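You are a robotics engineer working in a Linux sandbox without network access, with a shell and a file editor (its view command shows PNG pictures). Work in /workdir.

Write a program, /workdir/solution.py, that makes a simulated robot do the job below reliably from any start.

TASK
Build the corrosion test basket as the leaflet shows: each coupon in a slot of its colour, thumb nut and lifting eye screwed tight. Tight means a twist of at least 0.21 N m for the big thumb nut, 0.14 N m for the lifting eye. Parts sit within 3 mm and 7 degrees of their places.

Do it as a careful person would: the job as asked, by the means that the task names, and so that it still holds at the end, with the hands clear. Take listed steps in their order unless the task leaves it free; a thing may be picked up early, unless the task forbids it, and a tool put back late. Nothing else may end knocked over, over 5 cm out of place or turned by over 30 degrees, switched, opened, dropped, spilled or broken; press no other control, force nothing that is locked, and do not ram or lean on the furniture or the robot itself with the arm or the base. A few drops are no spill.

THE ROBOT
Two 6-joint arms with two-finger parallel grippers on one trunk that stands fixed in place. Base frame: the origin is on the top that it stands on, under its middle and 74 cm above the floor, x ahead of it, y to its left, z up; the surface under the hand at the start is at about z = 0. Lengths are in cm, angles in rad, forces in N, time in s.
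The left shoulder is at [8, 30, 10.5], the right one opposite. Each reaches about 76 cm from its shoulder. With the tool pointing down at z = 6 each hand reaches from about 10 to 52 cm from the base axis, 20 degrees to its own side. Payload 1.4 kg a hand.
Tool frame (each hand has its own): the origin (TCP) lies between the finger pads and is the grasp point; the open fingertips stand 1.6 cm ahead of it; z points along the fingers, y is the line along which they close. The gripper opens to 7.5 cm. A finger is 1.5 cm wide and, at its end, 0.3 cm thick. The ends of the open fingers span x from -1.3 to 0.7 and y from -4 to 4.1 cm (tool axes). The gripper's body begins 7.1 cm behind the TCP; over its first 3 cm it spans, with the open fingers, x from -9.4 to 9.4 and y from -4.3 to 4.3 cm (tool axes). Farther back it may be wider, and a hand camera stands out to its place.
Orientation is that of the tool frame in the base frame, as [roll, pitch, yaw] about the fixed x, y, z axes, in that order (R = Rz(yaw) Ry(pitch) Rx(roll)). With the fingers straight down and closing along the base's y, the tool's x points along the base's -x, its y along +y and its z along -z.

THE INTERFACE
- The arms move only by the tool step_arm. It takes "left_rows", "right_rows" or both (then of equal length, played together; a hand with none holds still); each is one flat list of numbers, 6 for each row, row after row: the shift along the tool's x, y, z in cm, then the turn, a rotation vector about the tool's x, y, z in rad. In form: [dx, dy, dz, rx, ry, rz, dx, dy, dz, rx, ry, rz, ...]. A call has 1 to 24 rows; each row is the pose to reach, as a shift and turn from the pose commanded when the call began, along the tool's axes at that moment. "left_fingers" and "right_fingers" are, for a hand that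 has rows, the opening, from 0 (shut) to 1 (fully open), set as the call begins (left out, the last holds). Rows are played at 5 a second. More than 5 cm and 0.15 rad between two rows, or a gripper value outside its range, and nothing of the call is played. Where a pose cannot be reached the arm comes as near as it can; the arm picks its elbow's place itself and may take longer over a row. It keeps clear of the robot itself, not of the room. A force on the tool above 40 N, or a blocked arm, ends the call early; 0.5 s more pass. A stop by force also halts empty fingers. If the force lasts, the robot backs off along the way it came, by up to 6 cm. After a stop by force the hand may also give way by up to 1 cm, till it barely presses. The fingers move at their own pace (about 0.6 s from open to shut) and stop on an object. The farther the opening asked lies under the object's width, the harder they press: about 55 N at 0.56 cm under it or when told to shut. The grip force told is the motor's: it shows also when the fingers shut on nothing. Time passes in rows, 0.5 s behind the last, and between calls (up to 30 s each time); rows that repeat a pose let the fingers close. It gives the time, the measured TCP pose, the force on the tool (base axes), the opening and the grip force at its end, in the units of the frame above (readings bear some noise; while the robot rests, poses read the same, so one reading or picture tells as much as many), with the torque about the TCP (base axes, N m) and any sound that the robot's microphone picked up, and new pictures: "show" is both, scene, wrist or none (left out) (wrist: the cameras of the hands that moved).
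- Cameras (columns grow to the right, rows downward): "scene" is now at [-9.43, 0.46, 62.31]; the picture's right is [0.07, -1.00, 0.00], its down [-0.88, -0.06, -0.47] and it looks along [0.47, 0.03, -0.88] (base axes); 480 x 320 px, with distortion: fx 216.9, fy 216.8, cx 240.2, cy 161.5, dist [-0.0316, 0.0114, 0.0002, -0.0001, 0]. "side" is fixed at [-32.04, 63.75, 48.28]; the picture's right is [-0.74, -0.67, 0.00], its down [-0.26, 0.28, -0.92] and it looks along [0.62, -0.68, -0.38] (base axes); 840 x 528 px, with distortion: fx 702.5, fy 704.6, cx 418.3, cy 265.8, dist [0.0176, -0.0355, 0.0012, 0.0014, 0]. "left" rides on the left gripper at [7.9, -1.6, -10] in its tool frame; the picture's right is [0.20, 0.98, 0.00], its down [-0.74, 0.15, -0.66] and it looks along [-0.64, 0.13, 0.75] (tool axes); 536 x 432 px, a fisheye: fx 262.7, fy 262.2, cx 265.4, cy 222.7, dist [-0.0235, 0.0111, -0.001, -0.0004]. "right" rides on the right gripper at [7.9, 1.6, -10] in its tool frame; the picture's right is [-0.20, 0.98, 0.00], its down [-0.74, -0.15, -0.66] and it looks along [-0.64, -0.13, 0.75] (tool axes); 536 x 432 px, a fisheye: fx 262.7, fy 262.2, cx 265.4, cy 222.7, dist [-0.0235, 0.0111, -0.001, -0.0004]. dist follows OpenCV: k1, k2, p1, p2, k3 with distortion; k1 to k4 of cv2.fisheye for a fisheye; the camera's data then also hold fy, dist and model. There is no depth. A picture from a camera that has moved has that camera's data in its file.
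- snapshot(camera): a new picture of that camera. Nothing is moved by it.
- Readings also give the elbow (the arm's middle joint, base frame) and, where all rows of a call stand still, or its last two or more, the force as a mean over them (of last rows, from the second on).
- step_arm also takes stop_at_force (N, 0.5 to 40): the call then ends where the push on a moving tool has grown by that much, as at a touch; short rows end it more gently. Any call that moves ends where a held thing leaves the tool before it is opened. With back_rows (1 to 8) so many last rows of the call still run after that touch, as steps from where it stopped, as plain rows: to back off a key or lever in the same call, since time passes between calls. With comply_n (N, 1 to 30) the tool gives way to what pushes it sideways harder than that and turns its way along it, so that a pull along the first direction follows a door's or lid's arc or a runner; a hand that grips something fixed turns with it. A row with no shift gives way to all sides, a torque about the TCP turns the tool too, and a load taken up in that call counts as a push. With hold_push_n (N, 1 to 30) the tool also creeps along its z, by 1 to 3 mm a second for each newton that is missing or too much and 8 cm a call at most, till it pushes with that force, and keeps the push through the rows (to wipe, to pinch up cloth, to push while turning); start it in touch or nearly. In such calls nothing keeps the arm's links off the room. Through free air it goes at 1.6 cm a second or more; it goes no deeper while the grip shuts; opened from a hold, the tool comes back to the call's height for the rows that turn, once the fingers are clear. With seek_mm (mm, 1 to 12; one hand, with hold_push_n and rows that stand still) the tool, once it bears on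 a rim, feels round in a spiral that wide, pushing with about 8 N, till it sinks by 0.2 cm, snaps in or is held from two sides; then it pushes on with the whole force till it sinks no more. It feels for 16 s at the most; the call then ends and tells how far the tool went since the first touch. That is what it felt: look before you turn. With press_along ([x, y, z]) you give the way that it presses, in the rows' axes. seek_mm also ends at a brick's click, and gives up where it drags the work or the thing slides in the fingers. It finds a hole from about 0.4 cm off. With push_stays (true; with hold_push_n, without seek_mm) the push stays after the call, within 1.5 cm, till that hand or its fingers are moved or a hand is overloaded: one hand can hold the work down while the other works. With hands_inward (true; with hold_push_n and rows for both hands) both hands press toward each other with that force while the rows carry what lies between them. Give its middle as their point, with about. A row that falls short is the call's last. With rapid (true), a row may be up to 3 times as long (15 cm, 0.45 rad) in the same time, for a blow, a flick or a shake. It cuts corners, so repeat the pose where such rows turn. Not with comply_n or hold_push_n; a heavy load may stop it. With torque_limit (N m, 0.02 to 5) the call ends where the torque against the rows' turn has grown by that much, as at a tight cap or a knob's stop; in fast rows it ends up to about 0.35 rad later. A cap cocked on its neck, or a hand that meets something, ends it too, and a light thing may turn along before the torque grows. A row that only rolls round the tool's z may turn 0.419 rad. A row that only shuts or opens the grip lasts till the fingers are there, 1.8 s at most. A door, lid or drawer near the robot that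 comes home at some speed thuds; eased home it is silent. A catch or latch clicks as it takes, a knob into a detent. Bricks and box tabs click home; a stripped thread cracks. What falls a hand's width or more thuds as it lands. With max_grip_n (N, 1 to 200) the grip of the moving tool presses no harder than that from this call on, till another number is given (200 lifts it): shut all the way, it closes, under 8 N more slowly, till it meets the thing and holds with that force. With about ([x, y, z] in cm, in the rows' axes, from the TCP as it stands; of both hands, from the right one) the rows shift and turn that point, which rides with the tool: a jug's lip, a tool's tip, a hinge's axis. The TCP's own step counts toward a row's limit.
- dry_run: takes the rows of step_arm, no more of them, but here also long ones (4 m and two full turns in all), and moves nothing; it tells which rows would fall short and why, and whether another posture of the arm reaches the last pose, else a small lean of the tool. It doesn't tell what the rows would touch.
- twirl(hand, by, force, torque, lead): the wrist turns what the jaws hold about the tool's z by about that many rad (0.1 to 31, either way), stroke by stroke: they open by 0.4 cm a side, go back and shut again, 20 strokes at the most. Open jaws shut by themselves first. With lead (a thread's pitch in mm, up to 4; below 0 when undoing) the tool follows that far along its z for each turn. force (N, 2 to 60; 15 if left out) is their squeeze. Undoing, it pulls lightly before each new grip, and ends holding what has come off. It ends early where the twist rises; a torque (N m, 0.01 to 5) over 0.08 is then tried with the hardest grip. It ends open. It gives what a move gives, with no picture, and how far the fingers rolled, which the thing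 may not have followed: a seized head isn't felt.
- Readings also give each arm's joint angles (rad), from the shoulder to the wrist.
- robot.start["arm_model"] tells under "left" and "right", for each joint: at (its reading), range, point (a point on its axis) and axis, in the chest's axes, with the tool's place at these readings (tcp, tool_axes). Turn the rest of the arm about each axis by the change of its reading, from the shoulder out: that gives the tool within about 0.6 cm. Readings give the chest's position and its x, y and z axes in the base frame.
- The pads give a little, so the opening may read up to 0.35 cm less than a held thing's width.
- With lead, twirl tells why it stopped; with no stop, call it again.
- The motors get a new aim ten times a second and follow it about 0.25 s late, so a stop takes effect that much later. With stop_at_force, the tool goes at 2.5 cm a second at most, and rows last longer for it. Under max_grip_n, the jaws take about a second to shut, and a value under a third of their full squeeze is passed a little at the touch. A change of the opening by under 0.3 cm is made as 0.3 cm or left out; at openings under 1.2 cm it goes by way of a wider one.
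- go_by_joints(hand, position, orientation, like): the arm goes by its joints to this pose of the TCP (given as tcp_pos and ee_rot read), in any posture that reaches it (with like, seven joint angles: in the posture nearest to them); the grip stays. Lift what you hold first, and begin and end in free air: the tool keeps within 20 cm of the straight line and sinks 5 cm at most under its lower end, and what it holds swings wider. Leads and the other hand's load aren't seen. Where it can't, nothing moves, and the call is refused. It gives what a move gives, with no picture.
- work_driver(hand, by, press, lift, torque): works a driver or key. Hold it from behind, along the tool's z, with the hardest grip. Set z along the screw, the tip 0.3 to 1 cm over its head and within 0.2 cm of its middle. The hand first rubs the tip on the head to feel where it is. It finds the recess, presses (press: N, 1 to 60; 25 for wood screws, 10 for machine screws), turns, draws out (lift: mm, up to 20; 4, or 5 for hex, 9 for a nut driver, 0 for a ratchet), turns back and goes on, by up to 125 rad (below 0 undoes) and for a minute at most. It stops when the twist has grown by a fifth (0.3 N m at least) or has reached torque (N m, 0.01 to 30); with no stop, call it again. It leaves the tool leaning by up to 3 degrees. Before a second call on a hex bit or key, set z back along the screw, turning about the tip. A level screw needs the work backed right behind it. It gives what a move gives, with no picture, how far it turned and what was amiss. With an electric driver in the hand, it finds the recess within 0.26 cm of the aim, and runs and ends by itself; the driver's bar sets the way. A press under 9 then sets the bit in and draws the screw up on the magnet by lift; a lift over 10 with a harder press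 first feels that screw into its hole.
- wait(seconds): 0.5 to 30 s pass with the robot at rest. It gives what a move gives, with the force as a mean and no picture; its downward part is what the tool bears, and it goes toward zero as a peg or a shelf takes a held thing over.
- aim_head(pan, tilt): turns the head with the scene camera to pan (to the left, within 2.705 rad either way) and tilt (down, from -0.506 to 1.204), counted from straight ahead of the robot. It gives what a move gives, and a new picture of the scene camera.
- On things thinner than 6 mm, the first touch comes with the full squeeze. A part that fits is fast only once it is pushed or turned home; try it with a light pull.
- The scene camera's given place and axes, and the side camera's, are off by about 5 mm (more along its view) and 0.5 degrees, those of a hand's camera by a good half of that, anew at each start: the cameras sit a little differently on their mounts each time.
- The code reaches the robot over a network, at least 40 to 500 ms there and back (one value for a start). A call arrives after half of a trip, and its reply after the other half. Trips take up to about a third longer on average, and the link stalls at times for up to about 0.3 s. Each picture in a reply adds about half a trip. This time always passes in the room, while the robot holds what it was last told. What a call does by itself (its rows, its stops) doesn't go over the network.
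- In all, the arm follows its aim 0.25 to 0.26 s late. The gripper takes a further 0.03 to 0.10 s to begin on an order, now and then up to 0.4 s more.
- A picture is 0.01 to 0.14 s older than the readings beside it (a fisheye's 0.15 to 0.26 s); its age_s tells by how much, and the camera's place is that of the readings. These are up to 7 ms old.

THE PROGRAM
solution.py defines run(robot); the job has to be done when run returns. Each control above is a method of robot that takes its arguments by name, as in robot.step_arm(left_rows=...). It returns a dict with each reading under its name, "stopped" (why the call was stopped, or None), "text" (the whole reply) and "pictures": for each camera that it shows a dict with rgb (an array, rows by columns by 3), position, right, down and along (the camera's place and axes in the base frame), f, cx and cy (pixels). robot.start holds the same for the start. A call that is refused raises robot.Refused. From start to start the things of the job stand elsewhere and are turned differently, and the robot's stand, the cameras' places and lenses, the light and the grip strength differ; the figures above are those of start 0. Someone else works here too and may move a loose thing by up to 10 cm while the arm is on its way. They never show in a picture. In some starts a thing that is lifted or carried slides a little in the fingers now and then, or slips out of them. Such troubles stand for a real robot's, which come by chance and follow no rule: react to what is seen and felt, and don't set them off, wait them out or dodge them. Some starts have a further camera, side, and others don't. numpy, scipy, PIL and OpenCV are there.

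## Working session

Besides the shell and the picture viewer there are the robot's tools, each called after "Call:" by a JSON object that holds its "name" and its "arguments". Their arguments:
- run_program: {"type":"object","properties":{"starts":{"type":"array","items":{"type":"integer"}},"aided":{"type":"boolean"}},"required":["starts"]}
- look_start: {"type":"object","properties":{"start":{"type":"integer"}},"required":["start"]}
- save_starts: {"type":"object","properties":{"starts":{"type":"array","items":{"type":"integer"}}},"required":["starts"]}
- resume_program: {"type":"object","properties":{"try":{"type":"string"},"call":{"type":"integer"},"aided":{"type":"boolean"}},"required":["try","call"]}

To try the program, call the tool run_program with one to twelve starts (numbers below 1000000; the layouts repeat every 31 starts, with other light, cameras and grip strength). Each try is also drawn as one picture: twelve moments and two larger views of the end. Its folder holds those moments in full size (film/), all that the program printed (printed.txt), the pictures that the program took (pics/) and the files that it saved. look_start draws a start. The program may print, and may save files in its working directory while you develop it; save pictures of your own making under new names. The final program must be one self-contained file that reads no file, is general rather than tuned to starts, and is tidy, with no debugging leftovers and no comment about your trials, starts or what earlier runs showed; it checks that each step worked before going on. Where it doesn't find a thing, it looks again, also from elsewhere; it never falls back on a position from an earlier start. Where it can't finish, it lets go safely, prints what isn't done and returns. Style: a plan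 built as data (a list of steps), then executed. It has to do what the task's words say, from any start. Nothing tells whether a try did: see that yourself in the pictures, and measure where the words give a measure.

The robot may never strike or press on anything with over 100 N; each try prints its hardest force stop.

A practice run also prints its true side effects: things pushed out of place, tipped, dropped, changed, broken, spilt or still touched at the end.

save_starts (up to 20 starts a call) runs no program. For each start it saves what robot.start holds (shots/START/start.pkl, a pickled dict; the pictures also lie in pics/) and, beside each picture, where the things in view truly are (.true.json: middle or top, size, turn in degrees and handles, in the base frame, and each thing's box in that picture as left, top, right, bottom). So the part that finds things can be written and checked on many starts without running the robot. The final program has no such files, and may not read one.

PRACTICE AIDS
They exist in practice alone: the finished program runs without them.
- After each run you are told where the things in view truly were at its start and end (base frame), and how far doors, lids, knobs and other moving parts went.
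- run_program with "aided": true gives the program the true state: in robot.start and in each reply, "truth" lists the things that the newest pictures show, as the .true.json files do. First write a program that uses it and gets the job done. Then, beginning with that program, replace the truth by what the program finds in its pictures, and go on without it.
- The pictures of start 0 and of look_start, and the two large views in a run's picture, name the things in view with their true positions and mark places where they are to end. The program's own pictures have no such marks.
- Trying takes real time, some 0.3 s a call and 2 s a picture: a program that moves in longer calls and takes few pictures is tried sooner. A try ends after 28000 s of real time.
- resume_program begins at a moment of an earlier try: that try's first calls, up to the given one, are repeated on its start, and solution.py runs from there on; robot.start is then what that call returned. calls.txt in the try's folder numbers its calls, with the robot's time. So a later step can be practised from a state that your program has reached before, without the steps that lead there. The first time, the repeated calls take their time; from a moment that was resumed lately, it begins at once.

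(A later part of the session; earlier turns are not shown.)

Call:
{"name": "run_program", "arguments": {"starts": [139,147,148,149,150,151,152,153,154,155,156,157], "aided": true}}

```text
start 139: the program ran to its end; ended at 1199 s after 609 calls; force stops 0; side effects: none; picture: runs/038_start139/film.png
truly, at the start (base frame, cm): basket foot middle [20.0, 8.5, 7.4], turned 93.0 degrees; slotted carrier middle [21.9, 30.3, 1.8], turned -107.0 degrees; keeper disc middle [37.7, 18.9, 1.2], turned -87.0 degrees; copper coupon middle [23.8, -5.8, 3.9], turned -80.0 degrees; brass coupon middle [40.4, -3.0, 3.9], turned -80.0 degrees; steel coupon middle [32.1, -4.4, 3.9], turned -80.0 degrees; copper coupon middle [36.2, -3.7, 3.9], turned -80.0 degrees; brass coupon middle [27.9, -5.1, 3.9], turned -80.0 degrees; steel coupon middle [44.5, -2.3, 3.9], turned -80.0 degrees; guard rod middle [37.3, -9.8, 4.5], turned -80.0 degrees; guard rod middle [41.4, -9.1, 4.5], turned -80.0 degrees; guard rod middle [45.5, -8.4, 4.5], turned -80.0 degrees; spacer sleeve middle [17.9, -11.8, 2.0], turned -92.0 degrees; thick washer middle [24.8, -11.9, 3.1], turned -80.0 degrees; big thumb nut middle [8.3, -2.5, 0.7], turned -176.0 degrees; lifting eye middle [12.4, 18.5, 0.8], turned -100.0 degrees
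truly, at the end (base frame, cm): basket foot middle [18.8, 4.8, 7.4], turned 0.0 degrees; slotted carrier middle [18.8, 4.7, 3.4], turned -1.0 degrees; keeper disc middle [18.8, 4.8, 10.4], turned -121.0 degrees; copper coupon middle [22.4, 4.7, 5.5], turned 179.0 degrees; brass coupon middle [16.8, 1.7, 5.5], turned -121.0 degrees; steel coupon middle [16.9, 7.8, 5.5], turned -61.0 degrees; copper coupon middle [15.2, 4.6, 5.5], turned -1.0 degrees; brass coupon middle [20.6, 7.8, 5.5], turned -121.0 degrees; steel coupon middle [20.6, 1.6, 5.5], turned -61.0 degrees; guard rod middle [18.9, 9.3, 6.1], turned -90.0 degrees; guard rod middle [14.8, 2.5, 6.1], turned 15.0 degrees; guard rod middle [22.8, 2.4, 6.1], turned 89.0 degrees; spacer sleeve middle [18.8, 4.7, 7.2], turned 146.0 degrees; thick washer middle [18.8, 4.7, 11.8], turned -91.0 degrees; big thumb nut middle [18.8, 4.8, 12.7], turned 158.0 degrees; lifting eye middle [18.8, 4.8, 16.0], turned 131.0 degrees
ALL IN PLACE
t 1198.5 calls 609

start 147: the program ran to its end; ended at 1196 s after 633 calls; force stops 0; side effects: none; picture: runs/038_start147/film.png
truly, at the start (base frame, cm): basket foot middle [21.8, 14.6, 7.4], turned -36.0 degrees; slotted carrier middle [20.0, 32.6, 1.8], turned -176.0 degrees; keeper disc middle [40.7, 24.1, 1.2], turned -165.0 degrees; copper coupon middle [23.7, -1.0, 3.9], turned -107.0 degrees; brass coupon middle [39.7, -6.0, 3.9], turned -107.0 degrees; steel coupon middle [31.7, -3.5, 3.9], turned -107.0 degrees; copper coupon middle [35.7, -4.7, 3.9], turned -107.0 degrees; brass coupon middle [27.7, -2.3, 3.9], turned -107.0 degrees; steel coupon middle [43.7, -7.2, 3.9], turned -107.0 degrees; guard rod middle [33.9, -10.7, 4.5],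 turned -107.0 degrees; guard rod middle [37.9, -11.9, 4.5], turned -107.0 degrees; guard rod middle [41.9, -13.1, 4.5], turned -107.0 degrees; spacer sleeve middle [34.6, 10.5, 2.0], turned -26.0 degrees; thick washer middle [21.8, -7.0, 3.1], turned -107.0 degrees; big thumb nut middle [17.7, -20.1, 0.7], turned 66.0 degrees; lifting eye middle [45.8, -24.9, 0.8], turned -81.0 degrees
truly, at the end (base frame, cm): basket foot middle [18.4, 8.3, 7.4], turned -60.0 degrees; slotted carrier middle [18.4, 8.3, 3.4], turned -61.0 degrees; keeper disc middle [18.4, 8.3, 10.4], turned 59.0 degrees; copper coupon middle [20.2, 5.1, 5.5], turned -61.0 degrees; brass coupon middle [14.8, 8.3, 5.5], turned 180.0 degrees; steel coupon middle [20.1, 11.5, 5.5], turned -121.0 degrees; copper coupon middle [16.5, 11.3, 5.5], turned -61.0 degrees; brass coupon middle [22.0, 8.2, 5.5], turned -1.0 degrees; steel coupon middle [16.7, 5.1, 5.5], turned -121.0 degrees; guard rod middle [22.4, 10.6, 6.1], turned -150.0 degrees; guard rod middle [14.5, 10.6, 6.1], turned -91.0 degrees; guard rod middle [18.3, 3.7, 6.1], turned -75.0 degrees; spacer sleeve middle [18.4, 8.3, 7.2], turned -53.0 degrees; thick washer middle [18.4, 8.3, 11.8], turned -151.0 degrees; big thumb nut middle [18.4, 8.3, 12.7], turned -22.0 degrees; lifting eye middle [18.4, 8.3, 16.0], turned 153.0 degrees
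ALL IN PLACE
t 1195.8 calls 633

start 148: the program ran to its end; ended at 1286 s after 635 calls; force stops 0; side effects: none; picture: runs/038_start148/film.png
truly, at the start (base frame, cm): basket foot middle [17.5, 10.8, 7.4], turned -80.0 degrees; slotted carrier middle [24.8, 30.1, 1.8], turned 121.0 degrees; keeper disc middle [40.4, 20.5, 1.2], turned -89.0 degrees; copper coupon middle [14.2, -11.6, 3.9], turned -64.0 degrees; brass coupon middle [29.2, -4.1, 3.9], turned -64.0 degrees; steel coupon middle [21.7, -7.9, 3.9], turned -64.0 degrees; copper coupon middle [25.4, -6.0, 3.9], turned -64.0 degrees; brass coupon middle [17.9, -9.7, 3.9], turned -64.0 degrees; steel coupon middle [33.0, -2.3, 3.9], turned -64.0 degrees; guard rod middle [28.2, -11.5, 4.5], turned -64.0 degrees; guard rod middle [32.0, -9.7, 4.5], turned -64.0 degrees; guard rod middle [35.7, -7.8, 4.5], turned -64.0 degrees; spacer sleeve middle [54.4, -14.0, 2.0], turned 140.0 degrees; thick washer middle [16.9, -17.2, 3.1], turned -64.0 degrees; big thumb nut middle [28.5, 5.6, 0.7], turned 169.0 degrees; lifting eye middle [44.8, 36.5, 0.8], turned 68.0 degrees
truly, at the end (base frame, cm): basket foot middle [18.5, 7.6, 7.4], turned -58.0 degrees; slotted carrier middle [18.4, 7.6, 3.4], turned -57.0 degrees; keeper disc middle [18.5, 7.6, 10.4], turned -177.0 degrees; copper coupon middle [20.4, 4.5, 5.5], turned -57.0 degrees; brass coupon middle [14.9, 7.4, 5.5], turned 3.0 degrees; steel coupon middle [20.1, 10.8, 5.5], turned -117.0 degrees; copper coupon middle [16.3, 10.5, 5.5], turned -57.0 degrees; brass coupon middle [22.1, 7.6, 5.5], turned 3.0 degrees; steel coupon middle [16.8, 4.3, 5.5], turned -117.0 degrees; guard rod middle [22.3, 10.1, 6.1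], turned -147.0 degrees; guard rod middle [14.3, 9.7, 6.1], turned -26.0 degrees; guard rod middle [18.7, 3.0, 6.1], turned -87.0 degrees; spacer sleeve middle [18.4, 7.6, 7.2], turned 171.0 degrees; thick washer middle [18.5, 7.6, 11.8], turned -147.0 degrees; big thumb nut middle [18.5, 7.6, 12.7], turned 141.0 degrees; lifting eye middle [18.5, 7.6, 16.0], turned 66.0 degrees
ALL IN PLACE
t 1286.0 calls 635

start 149: the program ran to its end; ended at 1166 s after 578 calls; force stops 0; side effects: none; picture: runs/038_start149/film.png
truly, at the start (base frame, cm): basket foot middle [17.1, 11.0, 7.4], turned 84.0 degrees; slotted carrier middle [21.7, 29.2, 1.8], turned 111.0 degrees; keeper disc middle [38.8, 30.3, 1.2], turned 10.0 degrees; copper coupon middle [26.0, -2.1, 3.9], turned -96.0 degrees; brass coupon middle [42.7, -3.7, 3.9], turned -96.0 degrees; steel coupon middle [34.4, -2.9, 3.9], turned -96.0 degrees; copper coupon middle [38.5, -3.3, 3.9], turned -96.0 degrees; brass coupon middle [30.2, -2.5, 3.9], turned -96.0 degrees; steel coupon middle [46.9, -4.2, 3.9], turned -96.0 degrees; guard rod middle [37.9, -9.5, 4.5], turned -96.0 degrees; guard rod middle [42.1, -9.9, 4.5], turned -96.0 degrees; guard rod middle [46.3, -10.3, 4.5], turned -96.0 degrees; spacer sleeve middle [18.3, -14.5, 2.0], turned 155.0 degrees; thick washer middle [25.4, -8.2, 3.1], turned -96.0 degrees; big thumb nut middle [30.1, 15.7, 0.7], turned -17.0 degrees; lifting eye middle [34.8, 5.9, 0.8], turned -62.0 degrees
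truly, at the end (base frame, cm): basket foot middle [15.3, 0.4, 7.4], turned 140.0 degrees; slotted carrier middle [15.4, 0.4, 3.4], turned 141.0 degrees; keeper disc middle [15.4, 0.4, 10.4], turned -99.0 degrees; copper coupon middle [12.4, 2.5, 5.5], turned -39.0 degrees; brass coupon middle [18.7, 1.7, 5.5], turned -159.0 degrees; steel coupon middle [14.8, -3.2, 5.5], turned -99.0 degrees; copper coupon middle [18.2, -1.9, 5.5], turned 141.0 degrees; brass coupon middle [12.0, -0.9, 5.5], turned -159.0 degrees; steel coupon middle [15.9, 4.0, 5.5], turned -99.0 degrees; guard rod middle [12.5, -3.2, 6.1], turned -159.0 degrees; guard rod middle [19.9, -0.3, 6.1], turned -54.0 degrees; guard rod middle [13.7, 4.7, 6.1], turned -69.0 degrees; spacer sleeve middle [15.3, 0.5, 7.2], turned 115.0 degrees; thick washer middle [15.4, 0.5, 11.8], turned -99.0 degrees; big thumb nut middle [15.3, 0.4, 12.7], turned 140.0 degrees; lifting eye middle [15.3, 0.4, 16.0], turned -9.0 degrees
ALL IN PLACE
t 1165.8 calls 578

start 150: the program ran to its end; ended at 1096 s after 593 calls; force stops 0; side effects: none; picture: runs/038_start150/film.png
truly, at the start (base frame, cm): basket foot middle [22.5, 20.1, 7.4], turned -96.0 degrees; slotted carrier middle [27.7, 41.0, 1.8], turned 17.0 degrees; keeper disc middle [39.0, 25.3, 1.2], turned -110.0 degrees; copper coupon middle [24.3, 2.5, 3.9], turned -90.0 degrees; brass coupon middle [41.1, 2.5, 3.9], turned -90.0 degrees; steel coupon middle [32.7, 2.5, 3.9], turned -90.0 degrees; copper coupon middle [36.9, 2.5, 3.9], turned -90.0 degrees; brass coupon middle [28.5, 2.5, 3.9], turned -90.0 degrees; steel coupon middle [45.3, 2.5, 3.9], turned -90.0 degrees; guard rod middle [36.9, -3.7, 4.5], turned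 -90.0 degrees; guard rod middle [41.1, -3.7, 4.5], turned -90.0 degrees; guard rod middle [45.3, -3.7, 4.5], turned -90.0 degrees; spacer sleeve middle [45.1, 9.2, 2.0], turned -73.0 degrees; thick washer middle [24.3, -3.7, 3.1], turned -90.0 degrees; big thumb nut middle [53.0, -6.1, 0.7], turned -137.0 degrees; lifting eye middle [22.8, -11.3, 0.8], turned 74.0 degrees
truly, at the end (base frame, cm): basket foot middle [23.8, 12.3, 7.4], turned -82.0 degrees; slotted carrier middle [23.9, 12.3, 3.4], turned -82.0 degrees; keeper disc middle [23.8, 12.2, 10.4], turned 158.0 degrees; copper coupon middle [24.4, 8.7, 5.5], turned -82.0 degrees; brass coupon middle [20.6, 13.6, 5.5], turned -21.0 degrees; steel coupon middle [26.7, 14.5, 5.5], turned 38.0 degrees; copper coupon middle [23.2, 15.8, 5.5], turned -82.0 degrees; brass coupon middle [27.2, 11.0, 5.5], turned -22.0 degrees; steel coupon middle [21.1, 10.1, 5.5], turned -142.0 degrees; guard rod middle [28.4, 13.0, 6.1], turned -96.0 degrees; guard rod middle [21.0, 15.9, 6.1], turned -67.0 degrees; guard rod middle [22.2, 8.0, 6.1], turned -126.0 degrees; spacer sleeve middle [23.9, 12.3, 7.2], turned 23.0 degrees; thick washer middle [23.8, 12.2, 11.8], turned -172.0 degrees; big thumb nut middle [23.8, 12.3, 12.7], turned 132.0 degrees; lifting eye middle [23.8, 12.3, 16.0], turned 142.0 degrees
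ALL IN PLACE
t 1096.0 calls 593

start 151: the program ran to its end; ended at 1461 s after 714 calls; force stops 0; side effects: none; picture: runs/038_start151/film.png
truly, at the start (base frame, cm): basket foot middle [23.0, 14.0, 7.4], turned 170.0 degrees; slotted carrier middle [22.0, 30.1, 1.8], turned -155.0 degrees; keeper disc middle [41.4, 31.0, 1.2], turned -35.0 degrees; copper coupon middle [14.1, -3.7, 3.9], turned -101.0 degrees; brass coupon middle [30.6, -6.9, 3.9], turned -101.0 degrees; steel coupon middle [22.3, -5.3, 3.9], turned -101.0 degrees; copper coupon middle [26.4, -6.1, 3.9], turned -101.0 degrees; brass coupon middle [18.2, -4.5, 3.9], turned -101.0 degrees; steel coupon middle [34.7, -7.7, 3.9], turned -101.0 degrees; guard rod middle [25.3, -12.2, 4.5], turned -101.0 degrees; guard rod middle [29.4, -13.0, 4.5], turned -101.0 degrees; guard rod middle [33.5, -13.8, 4.5], turned -101.0 degrees; spacer sleeve middle [38.7, 12.2, 2.0], turned 2.0 degrees; thick washer middle [12.9, -9.8, 3.1], turned -101.0 degrees; big thumb nut middle [39.8, 6.9, 0.7], turned 80.0 degrees; lifting eye middle [39.8, 18.2, 0.8], turned 38.0 degrees
truly, at the end (base frame, cm): basket foot middle [25.7, 9.7, 7.4], turned 126.0 degrees; slotted carrier middle [25.7, 9.7, 3.4], turned 125.0 degrees; keeper disc middle [25.7, 9.7, 10.4], turned -115.0 degrees; copper coupon middle [23.7, 12.7, 5.5], turned -55.0 degrees; brass coupon middle [29.3, 9.8, 5.5], turned 5.0 degrees; steel coupon middle [24.1, 6.5, 5.5], turned -115.0 degrees; copper coupon middle [27.7, 6.8, 5.5], turned -55.0 degrees; brass coupon middle [22.1, 9.2, 5.5], turned 5.0 degrees; steel coupon middle [27.2, 13.0, 5.5], turned -115.0 degrees; guard rod middle [21.9, 7.1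, 6.1], turned 154.0 degrees; guard rod middle [29.8, 7.8, 6.1], turned 50.0 degrees; guard rod middle [25.3, 14.3, 6.1], turned 50.0 degrees; spacer sleeve middle [25.7, 9.7, 7.2], turned -8.0 degrees; thick washer middle [25.8, 9.7, 11.8], turned 35.0 degrees; big thumb nut middle [25.7, 9.7, 12.7], turned -89.0 degrees; lifting eye middle [25.7, 9.7, 16.0], turned 81.0 degrees
ALL IN PLACE
t 1460.7 calls 714

start 152: the program ran to its end; ended at 1065 s after 587 calls; force stops 0; side effects: none; picture: runs/038_start152/film.png
truly, at the start (base frame, cm): basket foot middle [27.8, 6.6, 7.4], turned -163.0 degrees; slotted carrier middle [23.6, 29.8, 1.8], turned 104.0 degrees; keeper disc middle [43.4, 22.7, 1.2], turned 172.0 degrees; copper coupon middle [24.4, -10.9, 3.9], turned -86.0 degrees; brass coupon middle [41.2, -9.7, 3.9], turned -86.0 degrees; steel coupon middle [32.8, -10.3, 3.9], turned -86.0 degrees; copper coupon middle [37.0, -10.0, 3.9], turned -86.0 degrees; brass coupon middle [28.6, -10.6, 3.9], turned -86.0 degrees; steel coupon middle [45.4, -9.4, 3.9], turned -86.0 degrees; guard rod middle [37.5, -16.2, 4.5], turned -86.0 degrees; guard rod middle [41.6, -15.9, 4.5], turned -86.0 degrees; guard rod middle [45.8, -15.5, 4.5], turned -86.0 degrees; spacer sleeve middle [47.6, 4.5, 2.0], turned -77.0 degrees; thick washer middle [24.9, -17.1, 3.1], turned -86.0 degrees; big thumb nut middle [28.3, 18.1, 0.7], turned 104.0 degrees; lifting eye middle [11.3, 0.2, 0.8], turned 44.0 degrees
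truly, at the end (base frame, cm): basket foot middle [18.3, 7.1, 7.4], turned -119.0 degrees; slotted carrier middle [18.3, 7.1, 3.4], turned -119.0 degrees; keeper disc middle [18.3, 7.1, 10.4], turned -119.0 degrees; copper coupon middle [16.6, 4.0, 5.5], turned -119.0 degrees; brass coupon middle [16.5, 10.2, 5.5], turned -59.0 degrees; steel coupon middle [21.9, 7.2, 5.5], turned -179.0 degrees; copper coupon middle [20.0, 10.3, 5.5], turned -119.0 degrees; brass coupon middle [20.2, 4.1, 5.5], turned -58.0 degrees; steel coupon middle [14.7, 7.2, 5.5], turned -179.0 degrees; guard rod middle [22.3, 4.9, 6.1], turned -59.0 degrees; guard rod middle [18.3, 11.7, 6.1], turned -89.0 degrees; guard rod middle [14.4, 4.8, 6.1], turned -104.0 degrees; spacer sleeve middle [18.3, 7.1, 7.2], turned -121.0 degrees; thick washer middle [18.3, 7.1, 11.8], turned -164.0 degrees; big thumb nut middle [18.3, 7.1, 12.7], turned 65.0 degrees; lifting eye middle [18.3, 7.1, 16.0], turned 152.0 degrees
ALL IN PLACE
t 1065.2 calls 587

start 153: the program ran to its end; ended at 1250 s after 678 calls; force stops 0; side effects: none; picture: runs/038_start153/film.png
truly, at the start (base frame, cm): basket foot middle [36.6, 10.3, 7.4], turned -120.0 degrees; slotted carrier middle [14.9, 13.4, 1.8], turned -128.0 degrees; keeper disc middle [34.9, 28.2, 1.2], turned 132.0 degrees; copper coupon middle [23.1, -13.7, 3.9], turned -74.0 degrees; brass coupon middle [39.2, -9.0, 3.9], turned -74.0 degrees; steel coupon middle [31.1, -11.4, 3.9], turned -74.0 degrees; copper coupon middle [35.2, -10.2, 3.9], turned -74.0 degrees; brass coupon middle [27.1, -12.5, 3.9], turned -74.0 degrees; steel coupon middle [43.3, -7.9, 3.9], turned -74.0 degrees; guard rod middle [36.9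, -16.2, 4.5], turned -74.0 degrees; guard rod middle [40.9, -15.0, 4.5], turned -74.0 degrees; guard rod middle [45.0, -13.9, 4.5], turned -74.0 degrees; spacer sleeve middle [49.2, 3.6, 2.0], turned 158.0 degrees; thick washer middle [24.8, -19.6, 3.1], turned -74.0 degrees; big thumb nut middle [54.1, -15.4, 0.7], turned -30.0 degrees; lifting eye middle [6.5, -6.7, 0.8], turned -168.0 degrees
truly, at the end (base frame, cm): basket foot middle [28.7, 10.0, 7.4], turned -105.0 degrees; slotted carrier middle [28.7, 10.0, 3.4], turned -105.0 degrees; keeper disc middle [28.7, 10.0, 10.4], turned 135.0 degrees; copper coupon middle [27.8, 6.6, 5.5], turned -105.0 degrees; brass coupon middle [26.3, 12.6, 5.5], turned -45.0 degrees; steel coupon middle [32.2, 10.9, 5.5], turned 15.0 degrees; copper coupon middle [29.7, 13.5, 5.5], turned -105.0 degrees; brass coupon middle [31.3, 7.5, 5.5], turned -45.0 degrees; steel coupon middle [25.3, 9.1, 5.5], turned 15.0 degrees; guard rod middle [33.2, 8.8, 6.1], turned -45.0 degrees; guard rod middle [27.6, 14.4, 6.1], turned -150.0 degrees; guard rod middle [25.4, 6.8, 6.1], turned -120.0 degrees; spacer sleeve middle [28.7, 10.0, 7.2], turned -96.0 degrees; thick washer middle [28.7, 10.0, 11.8], turned -60.0 degrees; big thumb nut middle [28.7, 10.0, 12.7], turned -25.0 degrees; lifting eye middle [28.7, 10.0, 16.0], turned 18.0 degrees
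ALL IN PLACE
t 1250.1 calls 678

start 154: the program ran to its end; ended at 1503 s after 663 calls; force stops 0; side effects: none; picture: runs/038_start154/film.png
truly, at the start (base frame, cm): basket foot middle [37.6, 9.8, 7.4], turned 114.0 degrees; slotted carrier middle [16.7, 10.8, 1.8], turned -127.0 degrees; keeper disc middle [39.5, 37.3, 1.2], turned 180.0 degrees; copper coupon middle [24.3, -7.5, 3.9], turned -90.0 degrees; brass coupon middle [41.1, -7.5, 3.9], turned -90.0 degrees; steel coupon middle [32.7, -7.5, 3.9], turned -90.0 degrees; copper coupon middle [36.9, -7.5, 3.9], turned -90.0 degrees; brass coupon middle [28.5, -7.5, 3.9], turned -90.0 degrees; steel coupon middle [45.3, -7.5, 3.9], turned -90.0 degrees; guard rod middle [36.9, -13.7, 4.5], turned -90.0 degrees; guard rod middle [41.1, -13.7, 4.5], turned -90.0 degrees; guard rod middle [45.3, -13.7, 4.5], turned -90.0 degrees; spacer sleeve middle [53.2, -12.8, 2.0], turned 25.0 degrees; thick washer middle [24.3, -13.7, 3.1], turned -90.0 degrees; big thumb nut middle [35.6, -22.1, 0.7], turned -179.0 degrees; lifting eye middle [41.0, -1.4, 0.8], turned -77.0 degrees
truly, at the end (base frame, cm): basket foot middle [28.6, 19.3, 7.4], turned -7.0 degrees; slotted carrier middle [28.5, 19.3, 3.4], turned -7.0 degrees; keeper disc middle [28.6, 19.3, 10.4], turned 114.0 degrees; copper coupon middle [32.1, 18.9, 5.5], turned -7.0 degrees; brass coupon middle [26.4, 16.4, 5.5], turned -127.0 degrees; steel coupon middle [26.9, 22.5, 5.5], turned -67.0 degrees; copper coupon middle [25.0, 19.7, 5.5], turned -7.0 degrees; brass coupon middle [30.7, 22.2, 5.5], turned 53.0 degrees; steel coupon middle [30.0, 16.0, 5.5], turned -67.0 degrees; guard rod middle [29.1, 23.8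, 6.1], turned -97.0 degrees; guard rod middle [24.3, 17.4, 6.1], turned -52.0 degrees; guard rod middle [32.2, 16.6, 6.1], turned -81.0 degrees; spacer sleeve middle [28.6, 19.3, 7.2], turned 31.0 degrees; thick washer middle [28.6, 19.3, 11.8], turned -96.0 degrees; big thumb nut middle [28.6, 19.3, 12.7], turned 137.0 degrees; lifting eye middle [28.6, 19.3, 16.0], turned 101.0 degrees
ALL IN PLACE
t 1502.3 calls 663

start 155: the program ran to its end; ended at 1290 s after 639 calls; force stops 0; side effects: none; picture: runs/038_start155/film.png
truly, at the start (base frame, cm): basket foot middle [16.5, 8.7, 7.4], turned 83.0 degrees; slotted carrier middle [27.5, 26.7, 1.8], turned 87.0 degrees; keeper disc middle [41.9, 24.7, 1.2], turned -100.0 degrees; copper coupon middle [23.0, -13.3, 3.9], turned -89.0 degrees; brass coupon middle [39.8, -12.9, 3.9], turned -89.0 degrees; steel coupon middle [31.4, -13.1, 3.9], turned -89.0 degrees; copper coupon middle [35.6, -13.0, 3.9], turned -89.0 degrees; brass coupon middle [27.2, -13.2, 3.9], turned -89.0 degrees; steel coupon middle [44.0, -12.8, 3.9], turned -89.0 degrees; guard rod middle [35.8, -19.2, 4.5], turned -89.0 degrees; guard rod middle [40.0, -19.1, 4.5], turned -89.0 degrees; guard rod middle [44.2, -19.0, 4.5], turned -89.0 degrees; spacer sleeve middle [23.6, -25.2, 2.0], turned 103.0 degrees; thick washer middle [23.2, -19.5, 3.1], turned -89.0 degrees; big thumb nut middle [39.6, -28.3, 0.7], turned 125.0 degrees; lifting eye middle [28.5, 1.8, 0.8], turned -168.0 degrees
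truly, at the end (base frame, cm): basket foot middle [18.8, -1.8, 7.4], turned -175.0 degrees; slotted carrier middle [18.8, -1.8, 3.4], turned -175.0 degrees; keeper disc middle [18.8, -1.8, 10.4], turned -55.0 degrees; copper coupon middle [15.2, -2.1, 5.5], turned 5.0 degrees; brass coupon middle [20.3, 1.5, 5.5], turned -115.0 degrees; steel coupon middle [20.9, -4.7, 5.5], turned 126.0 degrees; copper coupon middle [22.3, -1.5, 5.5], turned -175.0 degrees; brass coupon middle [17.3, -5.1, 5.5], turned -115.0 degrees; steel coupon middle [16.7, 1.2, 5.5], turned 125.0 degrees; guard rod middle [19.3, -6.4, 6.1], turned 95.0 degrees; guard rod middle [22.6, 0.9, 6.1], turned -145.0 degrees; guard rod middle [14.6, 0.1, 6.1], turned -24.0 degrees; spacer sleeve middle [18.8, -1.8, 7.2], turned 66.0 degrees; thick washer middle [18.8, -1.8, 11.8], turned 170.0 degrees; big thumb nut middle [18.8, -1.8, 12.7], turned -77.0 degrees; lifting eye middle [18.8, -1.8, 16.0], turned -23.0 degrees
ALL IN PLACE
t 1289.4 calls 639

start 156: the program ran to its end; ended at 1140 s after 583 calls; force stops 0; side effects: none; picture: runs/038_start156/film.png
truly, at the start (base frame, cm): basket foot middle [21.1, 18.2, 7.4], turned -76.0 degrees; slotted carrier middle [41.5, 16.2, 1.8], turned -55.0 degrees; keeper disc middle [47.9, 35.9, 1.2], turned 127.0 degrees; copper coupon middle [25.0, -3.8, 3.9], turned -101.0 degrees; brass coupon middle [41.5, -6.9, 3.9], turned -101.0 degrees; steel coupon middle [33.2, -5.3, 3.9], turned -101.0 degrees; copper coupon middle [37.3, -6.1, 3.9], turned -101.0 degrees; brass coupon middle [29.1, -4.6, 3.9], turned -101.0 degrees; steel coupon middle [45.6, -7.7, 3.9], turned -101.0 degrees; guard rod middle [36.2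, -12.2, 4.5], turned -101.0 degrees; guard rod middle [40.3, -13.0, 4.5], turned -101.0 degrees; guard rod middle [44.4, -13.8, 4.5], turned -101.0 degrees; spacer sleeve middle [37.0, -21.5, 2.0], turned -148.0 degrees; thick washer middle [23.8, -9.9, 3.1], turned -101.0 degrees; big thumb nut middle [38.9, -29.8, 0.7], turned -137.0 degrees; lifting eye middle [9.9, -0.6, 0.8], turned 122.0 degrees
truly, at the end (base frame, cm): basket foot middle [24.3, 11.7, 7.4], turned -33.0 degrees; slotted carrier middle [24.4, 11.7, 3.4], turned -33.0 degrees; keeper disc middle [24.3, 11.8, 10.4], turned 87.0 degrees; copper coupon middle [27.5, 9.9, 5.5], turned -33.0 degrees; brass coupon middle [21.1, 10.0, 5.5], turned 27.0 degrees; steel coupon middle [24.5, 15.3, 5.5], turned -93.0 degrees; copper coupon middle [21.3, 13.6, 5.5], turned -32.0 degrees; brass coupon middle [27.6, 13.4, 5.5], turned 28.0 degrees; steel coupon middle [24.2, 8.1, 5.5], turned -92.0 degrees; guard rod middle [26.8, 15.6, 6.1], turned -122.0 degrees; guard rod middle [19.7, 11.9, 6.1], turned -62.0 degrees; guard rod middle [26.5, 7.7, 6.1], turned -78.0 degrees; spacer sleeve middle [24.4, 11.8, 7.2], turned 180.0 degrees; thick washer middle [24.3, 11.8, 11.8], turned -122.0 degrees; big thumb nut middle [24.3, 11.7, 12.7], turned 169.0 degrees; lifting eye middle [24.3, 11.7, 16.0], turned -167.0 degrees
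ALL IN PLACE
t 1139.9 calls 583

start 157: the program ran to its end; ended at 1143 s after 584 calls; force stops 0; side effects: none; picture: runs/038_start157/film.png
truly, at the start (base frame, cm): basket foot middle [43.4, 4.0, 7.4], turned 70.0 degrees; slotted carrier middle [25.3, 33.2, 1.8], turned -2.0 degrees; keeper disc middle [38.5, 33.0, 1.2], turned -179.0 degrees; copper coupon middle [20.2, -9.8, 3.9], turned -85.0 degrees; brass coupon middle [37.0, -8.5, 3.9], turned -85.0 degrees; steel coupon middle [28.6, -9.1, 3.9], turned -85.0 degrees; copper coupon middle [32.8, -8.8, 3.9], turned -85.0 degrees; brass coupon middle [24.4, -9.5, 3.9], turned -85.0 degrees; steel coupon middle [41.2, -8.1, 3.9], turned -85.0 degrees; guard rod middle [33.3, -15.0, 4.5], turned -85.0 degrees; guard rod middle [37.5, -14.6, 4.5], turned -85.0 degrees; guard rod middle [41.6, -14.3, 4.5], turned -85.0 degrees; spacer sleeve middle [33.1, 12.0, 2.0], turned -122.0 degrees; thick washer middle [20.7, -16.0, 3.1], turned -85.0 degrees; big thumb nut middle [17.0, 17.6, 0.7], turned -173.0 degrees; lifting eye middle [26.4, 19.0, 0.8], turned -17.0 degrees
truly, at the end (base frame, cm): basket foot middle [17.4, 1.9, 7.4], turned 72.0 degrees; slotted carrier middle [17.3, 1.8, 3.4], turned 72.0 degrees; keeper disc middle [17.4, 1.9, 10.4], turned -47.0 degrees; copper coupon middle [18.4, 5.3, 5.5], turned -108.0 degrees; brass coupon middle [19.6, -0.9, 5.5], turned 132.0 degrees; steel coupon middle [13.7, 1.2, 5.5], turned -168.0 degrees; copper coupon middle [16.1, -1.6, 5.5], turned -108.0 degrees; brass coupon middle [14.9, 4.5, 5.5], turned -48.0 degrees; steel coupon middle [20.9, 2.6, 5.5], turned -168.0 degrees; guard rod middle [13.0, 3.2,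 6.1], turned -18.0 degrees; guard rod middle [18.3, -2.6, 6.1], turned 57.0 degrees; guard rod middle [20.8, 4.9, 6.1], turned -138.0 degrees; spacer sleeve middle [17.3, 1.9, 7.2], turned 175.0 degrees; thick washer middle [17.4, 1.9, 11.8], turned -18.0 degrees; big thumb nut middle [17.4, 1.9, 12.7], turned -133.0 degrees; lifting eye middle [17.4, 1.9, 16.0], turned 58.0 degrees
ALL IN PLACE
t 1142.8 calls 584
```

```bash
cd /workdir && cp -r src scratch/src_038 && grep -a TROUBLE runs/038_start*/log.txt | cut -c1-200; for r in runs/038_start*; do echo $r hunts $(grep -ac "\.hunt\|] hunt" $r/log.txt) enters_false $(grep -ac "=enter False" $r/log.txt); done; cat dev/r1.py
```

```text
runs/038_start148/log.txt:[ 110  276.4] TROUBLE the left arm was stopped: stopped in row 5 (left hand): the held thing left the tool; the commanded pose is now the measured one
runs/038_start155/log.txt:[  67  171.5] TROUBLE the carrier does not go home
runs/038_start155/log.txt:[ 512 1055.0] TROUBLE the left arm was stopped: stopped in row 5 (left hand): the held thing left the tool; the commanded pose is now the measured one
runs/038_start139 hunts 0 enters_false 2
runs/038_start147 hunts 0 enters_false 6
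runs/038_start148 hunts 0 enters_false 4
runs/038_start149 hunts 0 enters_false 1
runs/038_start150 hunts 0 enters_false 5
runs/038_start151 hunts 0 enters_false 21
runs/038_start152 hunts 0 enters_false 2
runs/038_start153 hunts 1 enters_false 11
runs/038_start154 hunts 1 enters_false 6
runs/038_start155 hunts 0 enters_false 2
runs/038_start156 hunts 0 enters_false 4
runs/038_start157 hunts 0 enters_false 2
def evaluate(robot):
    robot.snapshot(camera='scene')
    if not Dev.truth: return 'no truth'
    F = true_pose('foot'); out = []
    def rel(t): return apply(inv(F), [*t['centre'][:2], t['foot_top_z'][0]])
    for n, z in (('carrier', 1.5), ('sleeve', 5.1), ('keeper', 9.1), ('washer', 11.5), ('nut', 12.0), ('eye', 13.6)):
        t = Dev.truth[TRUE_NAMES[n]][0]; d = rel(t) - [0, 0, z]
        if norm(d) > .2 or t['tilt'] > 3: out.append(f"{n} off {d} tilt {t['tilt']}")
    for n in ('copper coupon', 'brass coupon', 'steel coupon', 'guard rod'):
        for t in Dev.truth[n]:
            p = rel(t); a = np.arctan2(p[1], p[0]) / DEG % 360
            if abs(norm(p[:2]) - (4.6 if n[0] == 'g' else 3.6)) > .3 or abs(p[2] - 1.9) > .15 or t['tilt'] > 5: out.append(f"{n} at {p} tilt {t['tilt']}")
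            log(n, p, round(a), t['tilt'])
    return '; '.join(out) or 'ALL IN PLACE'
def go_on(robot, b, first):
    try:
        for step in PLAN[first:]:
            save_state(b, f'{PLAN.index(step)} {step.action} {step.part}')
            b.perform(step)
        b.perform(CLEAR_HANDS); save_state(b, 'end')
        e = evaluate(robot); log('EVAL', e); print(e)
    except Exception as e: log(traceback.format_exc()); print('FAIL', step.action, step.part, repr(e))
    print('t', Dev.t, 'calls', Dev.calls)
def run(robot):
    robot = Wrapped(robot); go_on(robot, Builder(robot, PLAN), 0)
```

```bash
cd /workdir && grep -a -B32 -A25 "carrier does not go home" runs/038_start155/log.txt | grep -av "sight_\|spot_\|refine_\|in_hand_" | cut -c1-190 | head -60; echo; grep -a "=enter\|STATE" runs/038_start151/log.txt | cut -c1-100 | awk '{printf "%s | ", $0; if (NR%3==0) print ""}' | tr -s ' ' | cut -c1-240
```

```text
[  45  125.2] fit <fit carrier>
[  45  125.2] .fetch <fit carrier>
[  45  125.2] ..review
[  46  125.2] ..pick carrier grip(2.4 left w2.4 lean -25/25 to foot)
[  46  125.2] ...=route [[-0.38  0.29  1.9   1.35  0.18 -0.39]] left to [26.3  26.7   6.45] lean 25
[  48  129.9] ...=see True left carrier est [25.81 27.15  0.05] yaw 88.3 tilt 0.4 TRUE [27.5, 26.7, 1.8] z0 0.0 yaw 87.0 tilt 0
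[  51  136.8] ...=settle None miss [0.01 0.04 0.04] rot [ 0.12  0.06 -0.13] droop [ 0 -2  0 -3  2  0]
[  52  138.7] ...=fingers None tcp [26.14 26.79  3.8 ] lean 25 gap 2.3 F [0.5 0.1 0.1] lag [ 1 -2  1 -4  2  1]
[  53  140.8] ..=pick None tcp [26.21 26.73  6.63] lean 25 gap 2.3 F [ 0.   0.5 -3.4] lag [  2 -11  -8  49  16   0]
[  53  140.8] .insert carrier 13.30 1.50
[  53  140.8] ..take_aim carrier 13.30
[  53  140.8] ...=route [[-0.78 -0.32  1.92  1.47 -0.43  1.71]] left to [12.78  7.87 20.15] lean 25
[  55  145.7] ...=see True left carrier est [12.63  7.39 16.34] yaw -172.2 tilt 0.6 inhand [-1.08 -0.    3.63] TRUE [13.8, 7.5, 18.0] z0 16.1 yaw -173.0 tilt 1
[  55  145.7] ...=see True left foot est [17.77 -1.94 -0.01] yaw -172.2 tilt 0.2 TRUE [18.7, -1.8, 7.4] z0 0.0 yaw -173.0 tilt 0
[  58  152.9] ...=settle None miss [ 0.09 -0.04 -0.03] rot [ 0.04 -0.27 -0.21] droop [ 1 -4  2 -4 -1 -3]
[  59  155.5] ...=push_to -0.22 to 11.90 rel [ 0.05 -0.08 11.68 -0.42 -0.15 -0.08] F [-0.5  1.2 -5. ]
[  59  155.5] ..=enter True carrier at -1.62
[  60  157.2] ..=push_to -0.03 to 9.80 rel [ 0.16 -0.1   9.77 -0.13 -0.01 -0.09] F [-0.8  0.  -4.4]
[  61  159.2] ..=push_to 0.16 to 7.30 rel [ 0.2  -0.15  7.46 -0.24 -0.12 -0.17] F [-0.8  1.3 -4.1]
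[  62  161.1] ..=push_to 0.08 to 4.80 rel [ 0.2  -0.18  4.88 -0.2  -0.09 -0.14] F [-1.7  2.  -3.2]
[  65  167.6] ...=settle None miss [-0.16  0.25 -0.15] rot [-0.69 -0.19 -0.2 ] droop [  1  -6  -2 -13  -1   1]
[  66  169.7] ...=push_to 0.36 to 0.50 rel [ 0.19 -0.26  0.86 -0.31 -0.2  -0.1 ] F [-0.7  2.1 -1.7]
[  66  169.7] ..=enter True carrier at -0.64
[  67  171.5] ..=push_to 1.22 to -0.45 rel [ 0.33 -0.23  0.77  0.3  -0.75 -0.14] F [0.4 3.9 2.7]
[  67  171.5] TROUBLE the carrier does not go home
[  67  171.5] recover <fit carrier>
[  68  176.0] fit <fit carrier>
[  68  176.0] .fetch <fit carrier>
[  68  176.0] .insert carrier 13.30 1.50
[  68  176.0] ..take_aim carrier 13.30
[  68  176.0] ...=route [[-0.79 -0.31  1.92  1.47 -0.43  1.72]] left to [12.83  7.66 20.14] lean 25
[  70  178.2] ...=see True left carrier est [12.84  6.98 15.95] yaw -171.9 tilt 1.1 inhand [-1.36 -0.01  4.08] TRUE [13.9, 7.1, 17.6] z0 15.7 yaw -173.0 tilt 1
[  70  178.2] ...=see True left foot est [17.85 -1.9  -0.  ] yaw -172.2 tilt 0.1 TRUE [18.7, -1.8, 7.4] z0 0.0 yaw -173.0 tilt 0
[  74  187.9] ...=settle None miss [ 0.11 -0.18  0.01] rot [ 0.45 -0.16  0.13] droop [ 2 -7  4 -4 -4 -3]
[  75  190.6] ...=push_to 1.57 to 11.90 rel [ 0.13  0.2  13.47  2.32 -0.11  0.41] F [1.5 1.2 3. ]
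[  75  190.6] ..=enter False carrier at 0.17
[  76  192.1] ..=push_to 0.24 to 14.10 rel [ 0.1   0.   14.34  0.49 -0.35  0.3 ] F [-0.3  1.6 -3.3]
[  76  192.1] ..take_aim carrier 13.30
[  76  192.1] ...=route [[-0.87  0.07  1.52  1.44 -0.45  1.82],[-0.78 -0.31  1.9   1.49 -0.45  1.71]] left to [12.9   7.67 20.67] lean 26

[ 0 0.0] STATE 0 0 calibrate cameras | [ 6 15.4] STATE 6 1 find parts | [ 32 79.3] STATE 32 2 stand foot | 
[ 52 135.9] STATE 52 3 fit carrier | [ 65 164.8] ..=enter False carrier at 0.39 | [ 72 179.4] ..=enter False carrier at 0.38 | 
[ 79 194.2] ..=enter False carrier at 0.36 | [ 86 209.0] ..=enter False carrier at 0.40 | [ 93 223.6] ..=enter False carrier at 0.37 | 
[ 99 235.7] ..=enter False carrier at 0.36 | [ 105 248.0] ..=enter False carrier at 0.40 | [ 111 260.2] ..=enter False carrier at 0.39 | 
[ 118 274.8] ..=enter False carrier at 0.32 | [ 125 289.4] ..=enter False carrier at 0.40 | [ 132 304.1] ..=enter False carrier at 0.32 | 
[ 140 320.9] ..=enter True carrier at -1.28 | [ 147 335.8] ..=enter False carrier at 0.19 | [ 151 344.1] ..=enter False carrier at 0.12 | 
[ 155 352.7] ..=enter True carrier at -0.68 | [ 160 359.1] STATE 160 4 fit sleeve | [ 175 395.8] ..=enter False sleeve at -0.24 | 
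[ 183 410.1] ..=enter False sleeve at -0.08 | [ 186 415.9] ..=enter False sleeve at 0.03 | [ 191 426.4] ..=enter False sleeve at -0.16 | 
[ 196 436.6] ..=enter True sleeve at -1.16 | [ 204 448.8] STATE 204 5 fit coupon 1 | [ 216 476.1] ..=enter True coupon 1 at -1.09 | 
[ 221 482.2] STATE 221 6 fit coupon 2 | [ 238 528.6] ..=enter True coupon 2 at -1.07 | [ 243 535.0] STATE 243 7 fit coupon 3 | 
[ 260 580.6] ..=enter True coupon 3 at -0.97 | [ 265 586.5] STATE 265 8 fit coupon 4 | [ 278 612.8] ..=enter True coupon 4 at -0.78 | 
[ 283 619.1] STATE 283 9 fit coupon 5 | [ 296 646.5] ..=enter True coupon 5 at -0.86 | [ 303 658.6] STATE 303 10 fit coupon 6 | 
[ 318 691.8] ..=enter True coupon 6 at -0.88 | [ 323 697.9] STATE 323 11 fit guard rod 1 | [ 339 743.9] ..=enter True guard rod 1 at -0.83 | 
[ 344 750.4] STATE 344 12 fit guard rod 2 | [ 358 782.6] ..=enter True guard rod 2 at -0.87 | [ 363 789.1] STATE 363 13 fit guard rod 3 | 
[ 377 821.5] ..=enter False guard rod 3 at -0.05 | [ 385 837.9] ..=enter False guard rod 3 at 0.00 | [ 389 845.6] ..=enter True guard rod 3 at -1.30 | 
[ 394 852.2] STATE 394 14 fit keeper | [ 412 899.9] ..=enter True keeper at -1.29 | [ 415 905.7] ..=enter True keeper at -0.70 | 
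[ 420 911.8] STATE 420 15 fit washer | [ 432 938.4] ..=enter True washer at -1.07 | [ 437 944.9] STATE 437 16 fit nut | 
[ 448 971.1] ..=enter True nut at -0.49 | [ 453 977.5] STATE 453 17 screw nut | [ 576 1192.8] STATE 576 18 fit eye | 
[ 599 1247.5] ..=enter False eye at -0.20 | [ 613 1276.8] ..=enter False eye at -0.15 | [ 619 1290.7] ..=enter True eye at -0.89 | 
[ 627 1303.6] STATE 627 19 screw eye | [ 713 1460.7] STATE 713 end | 
```

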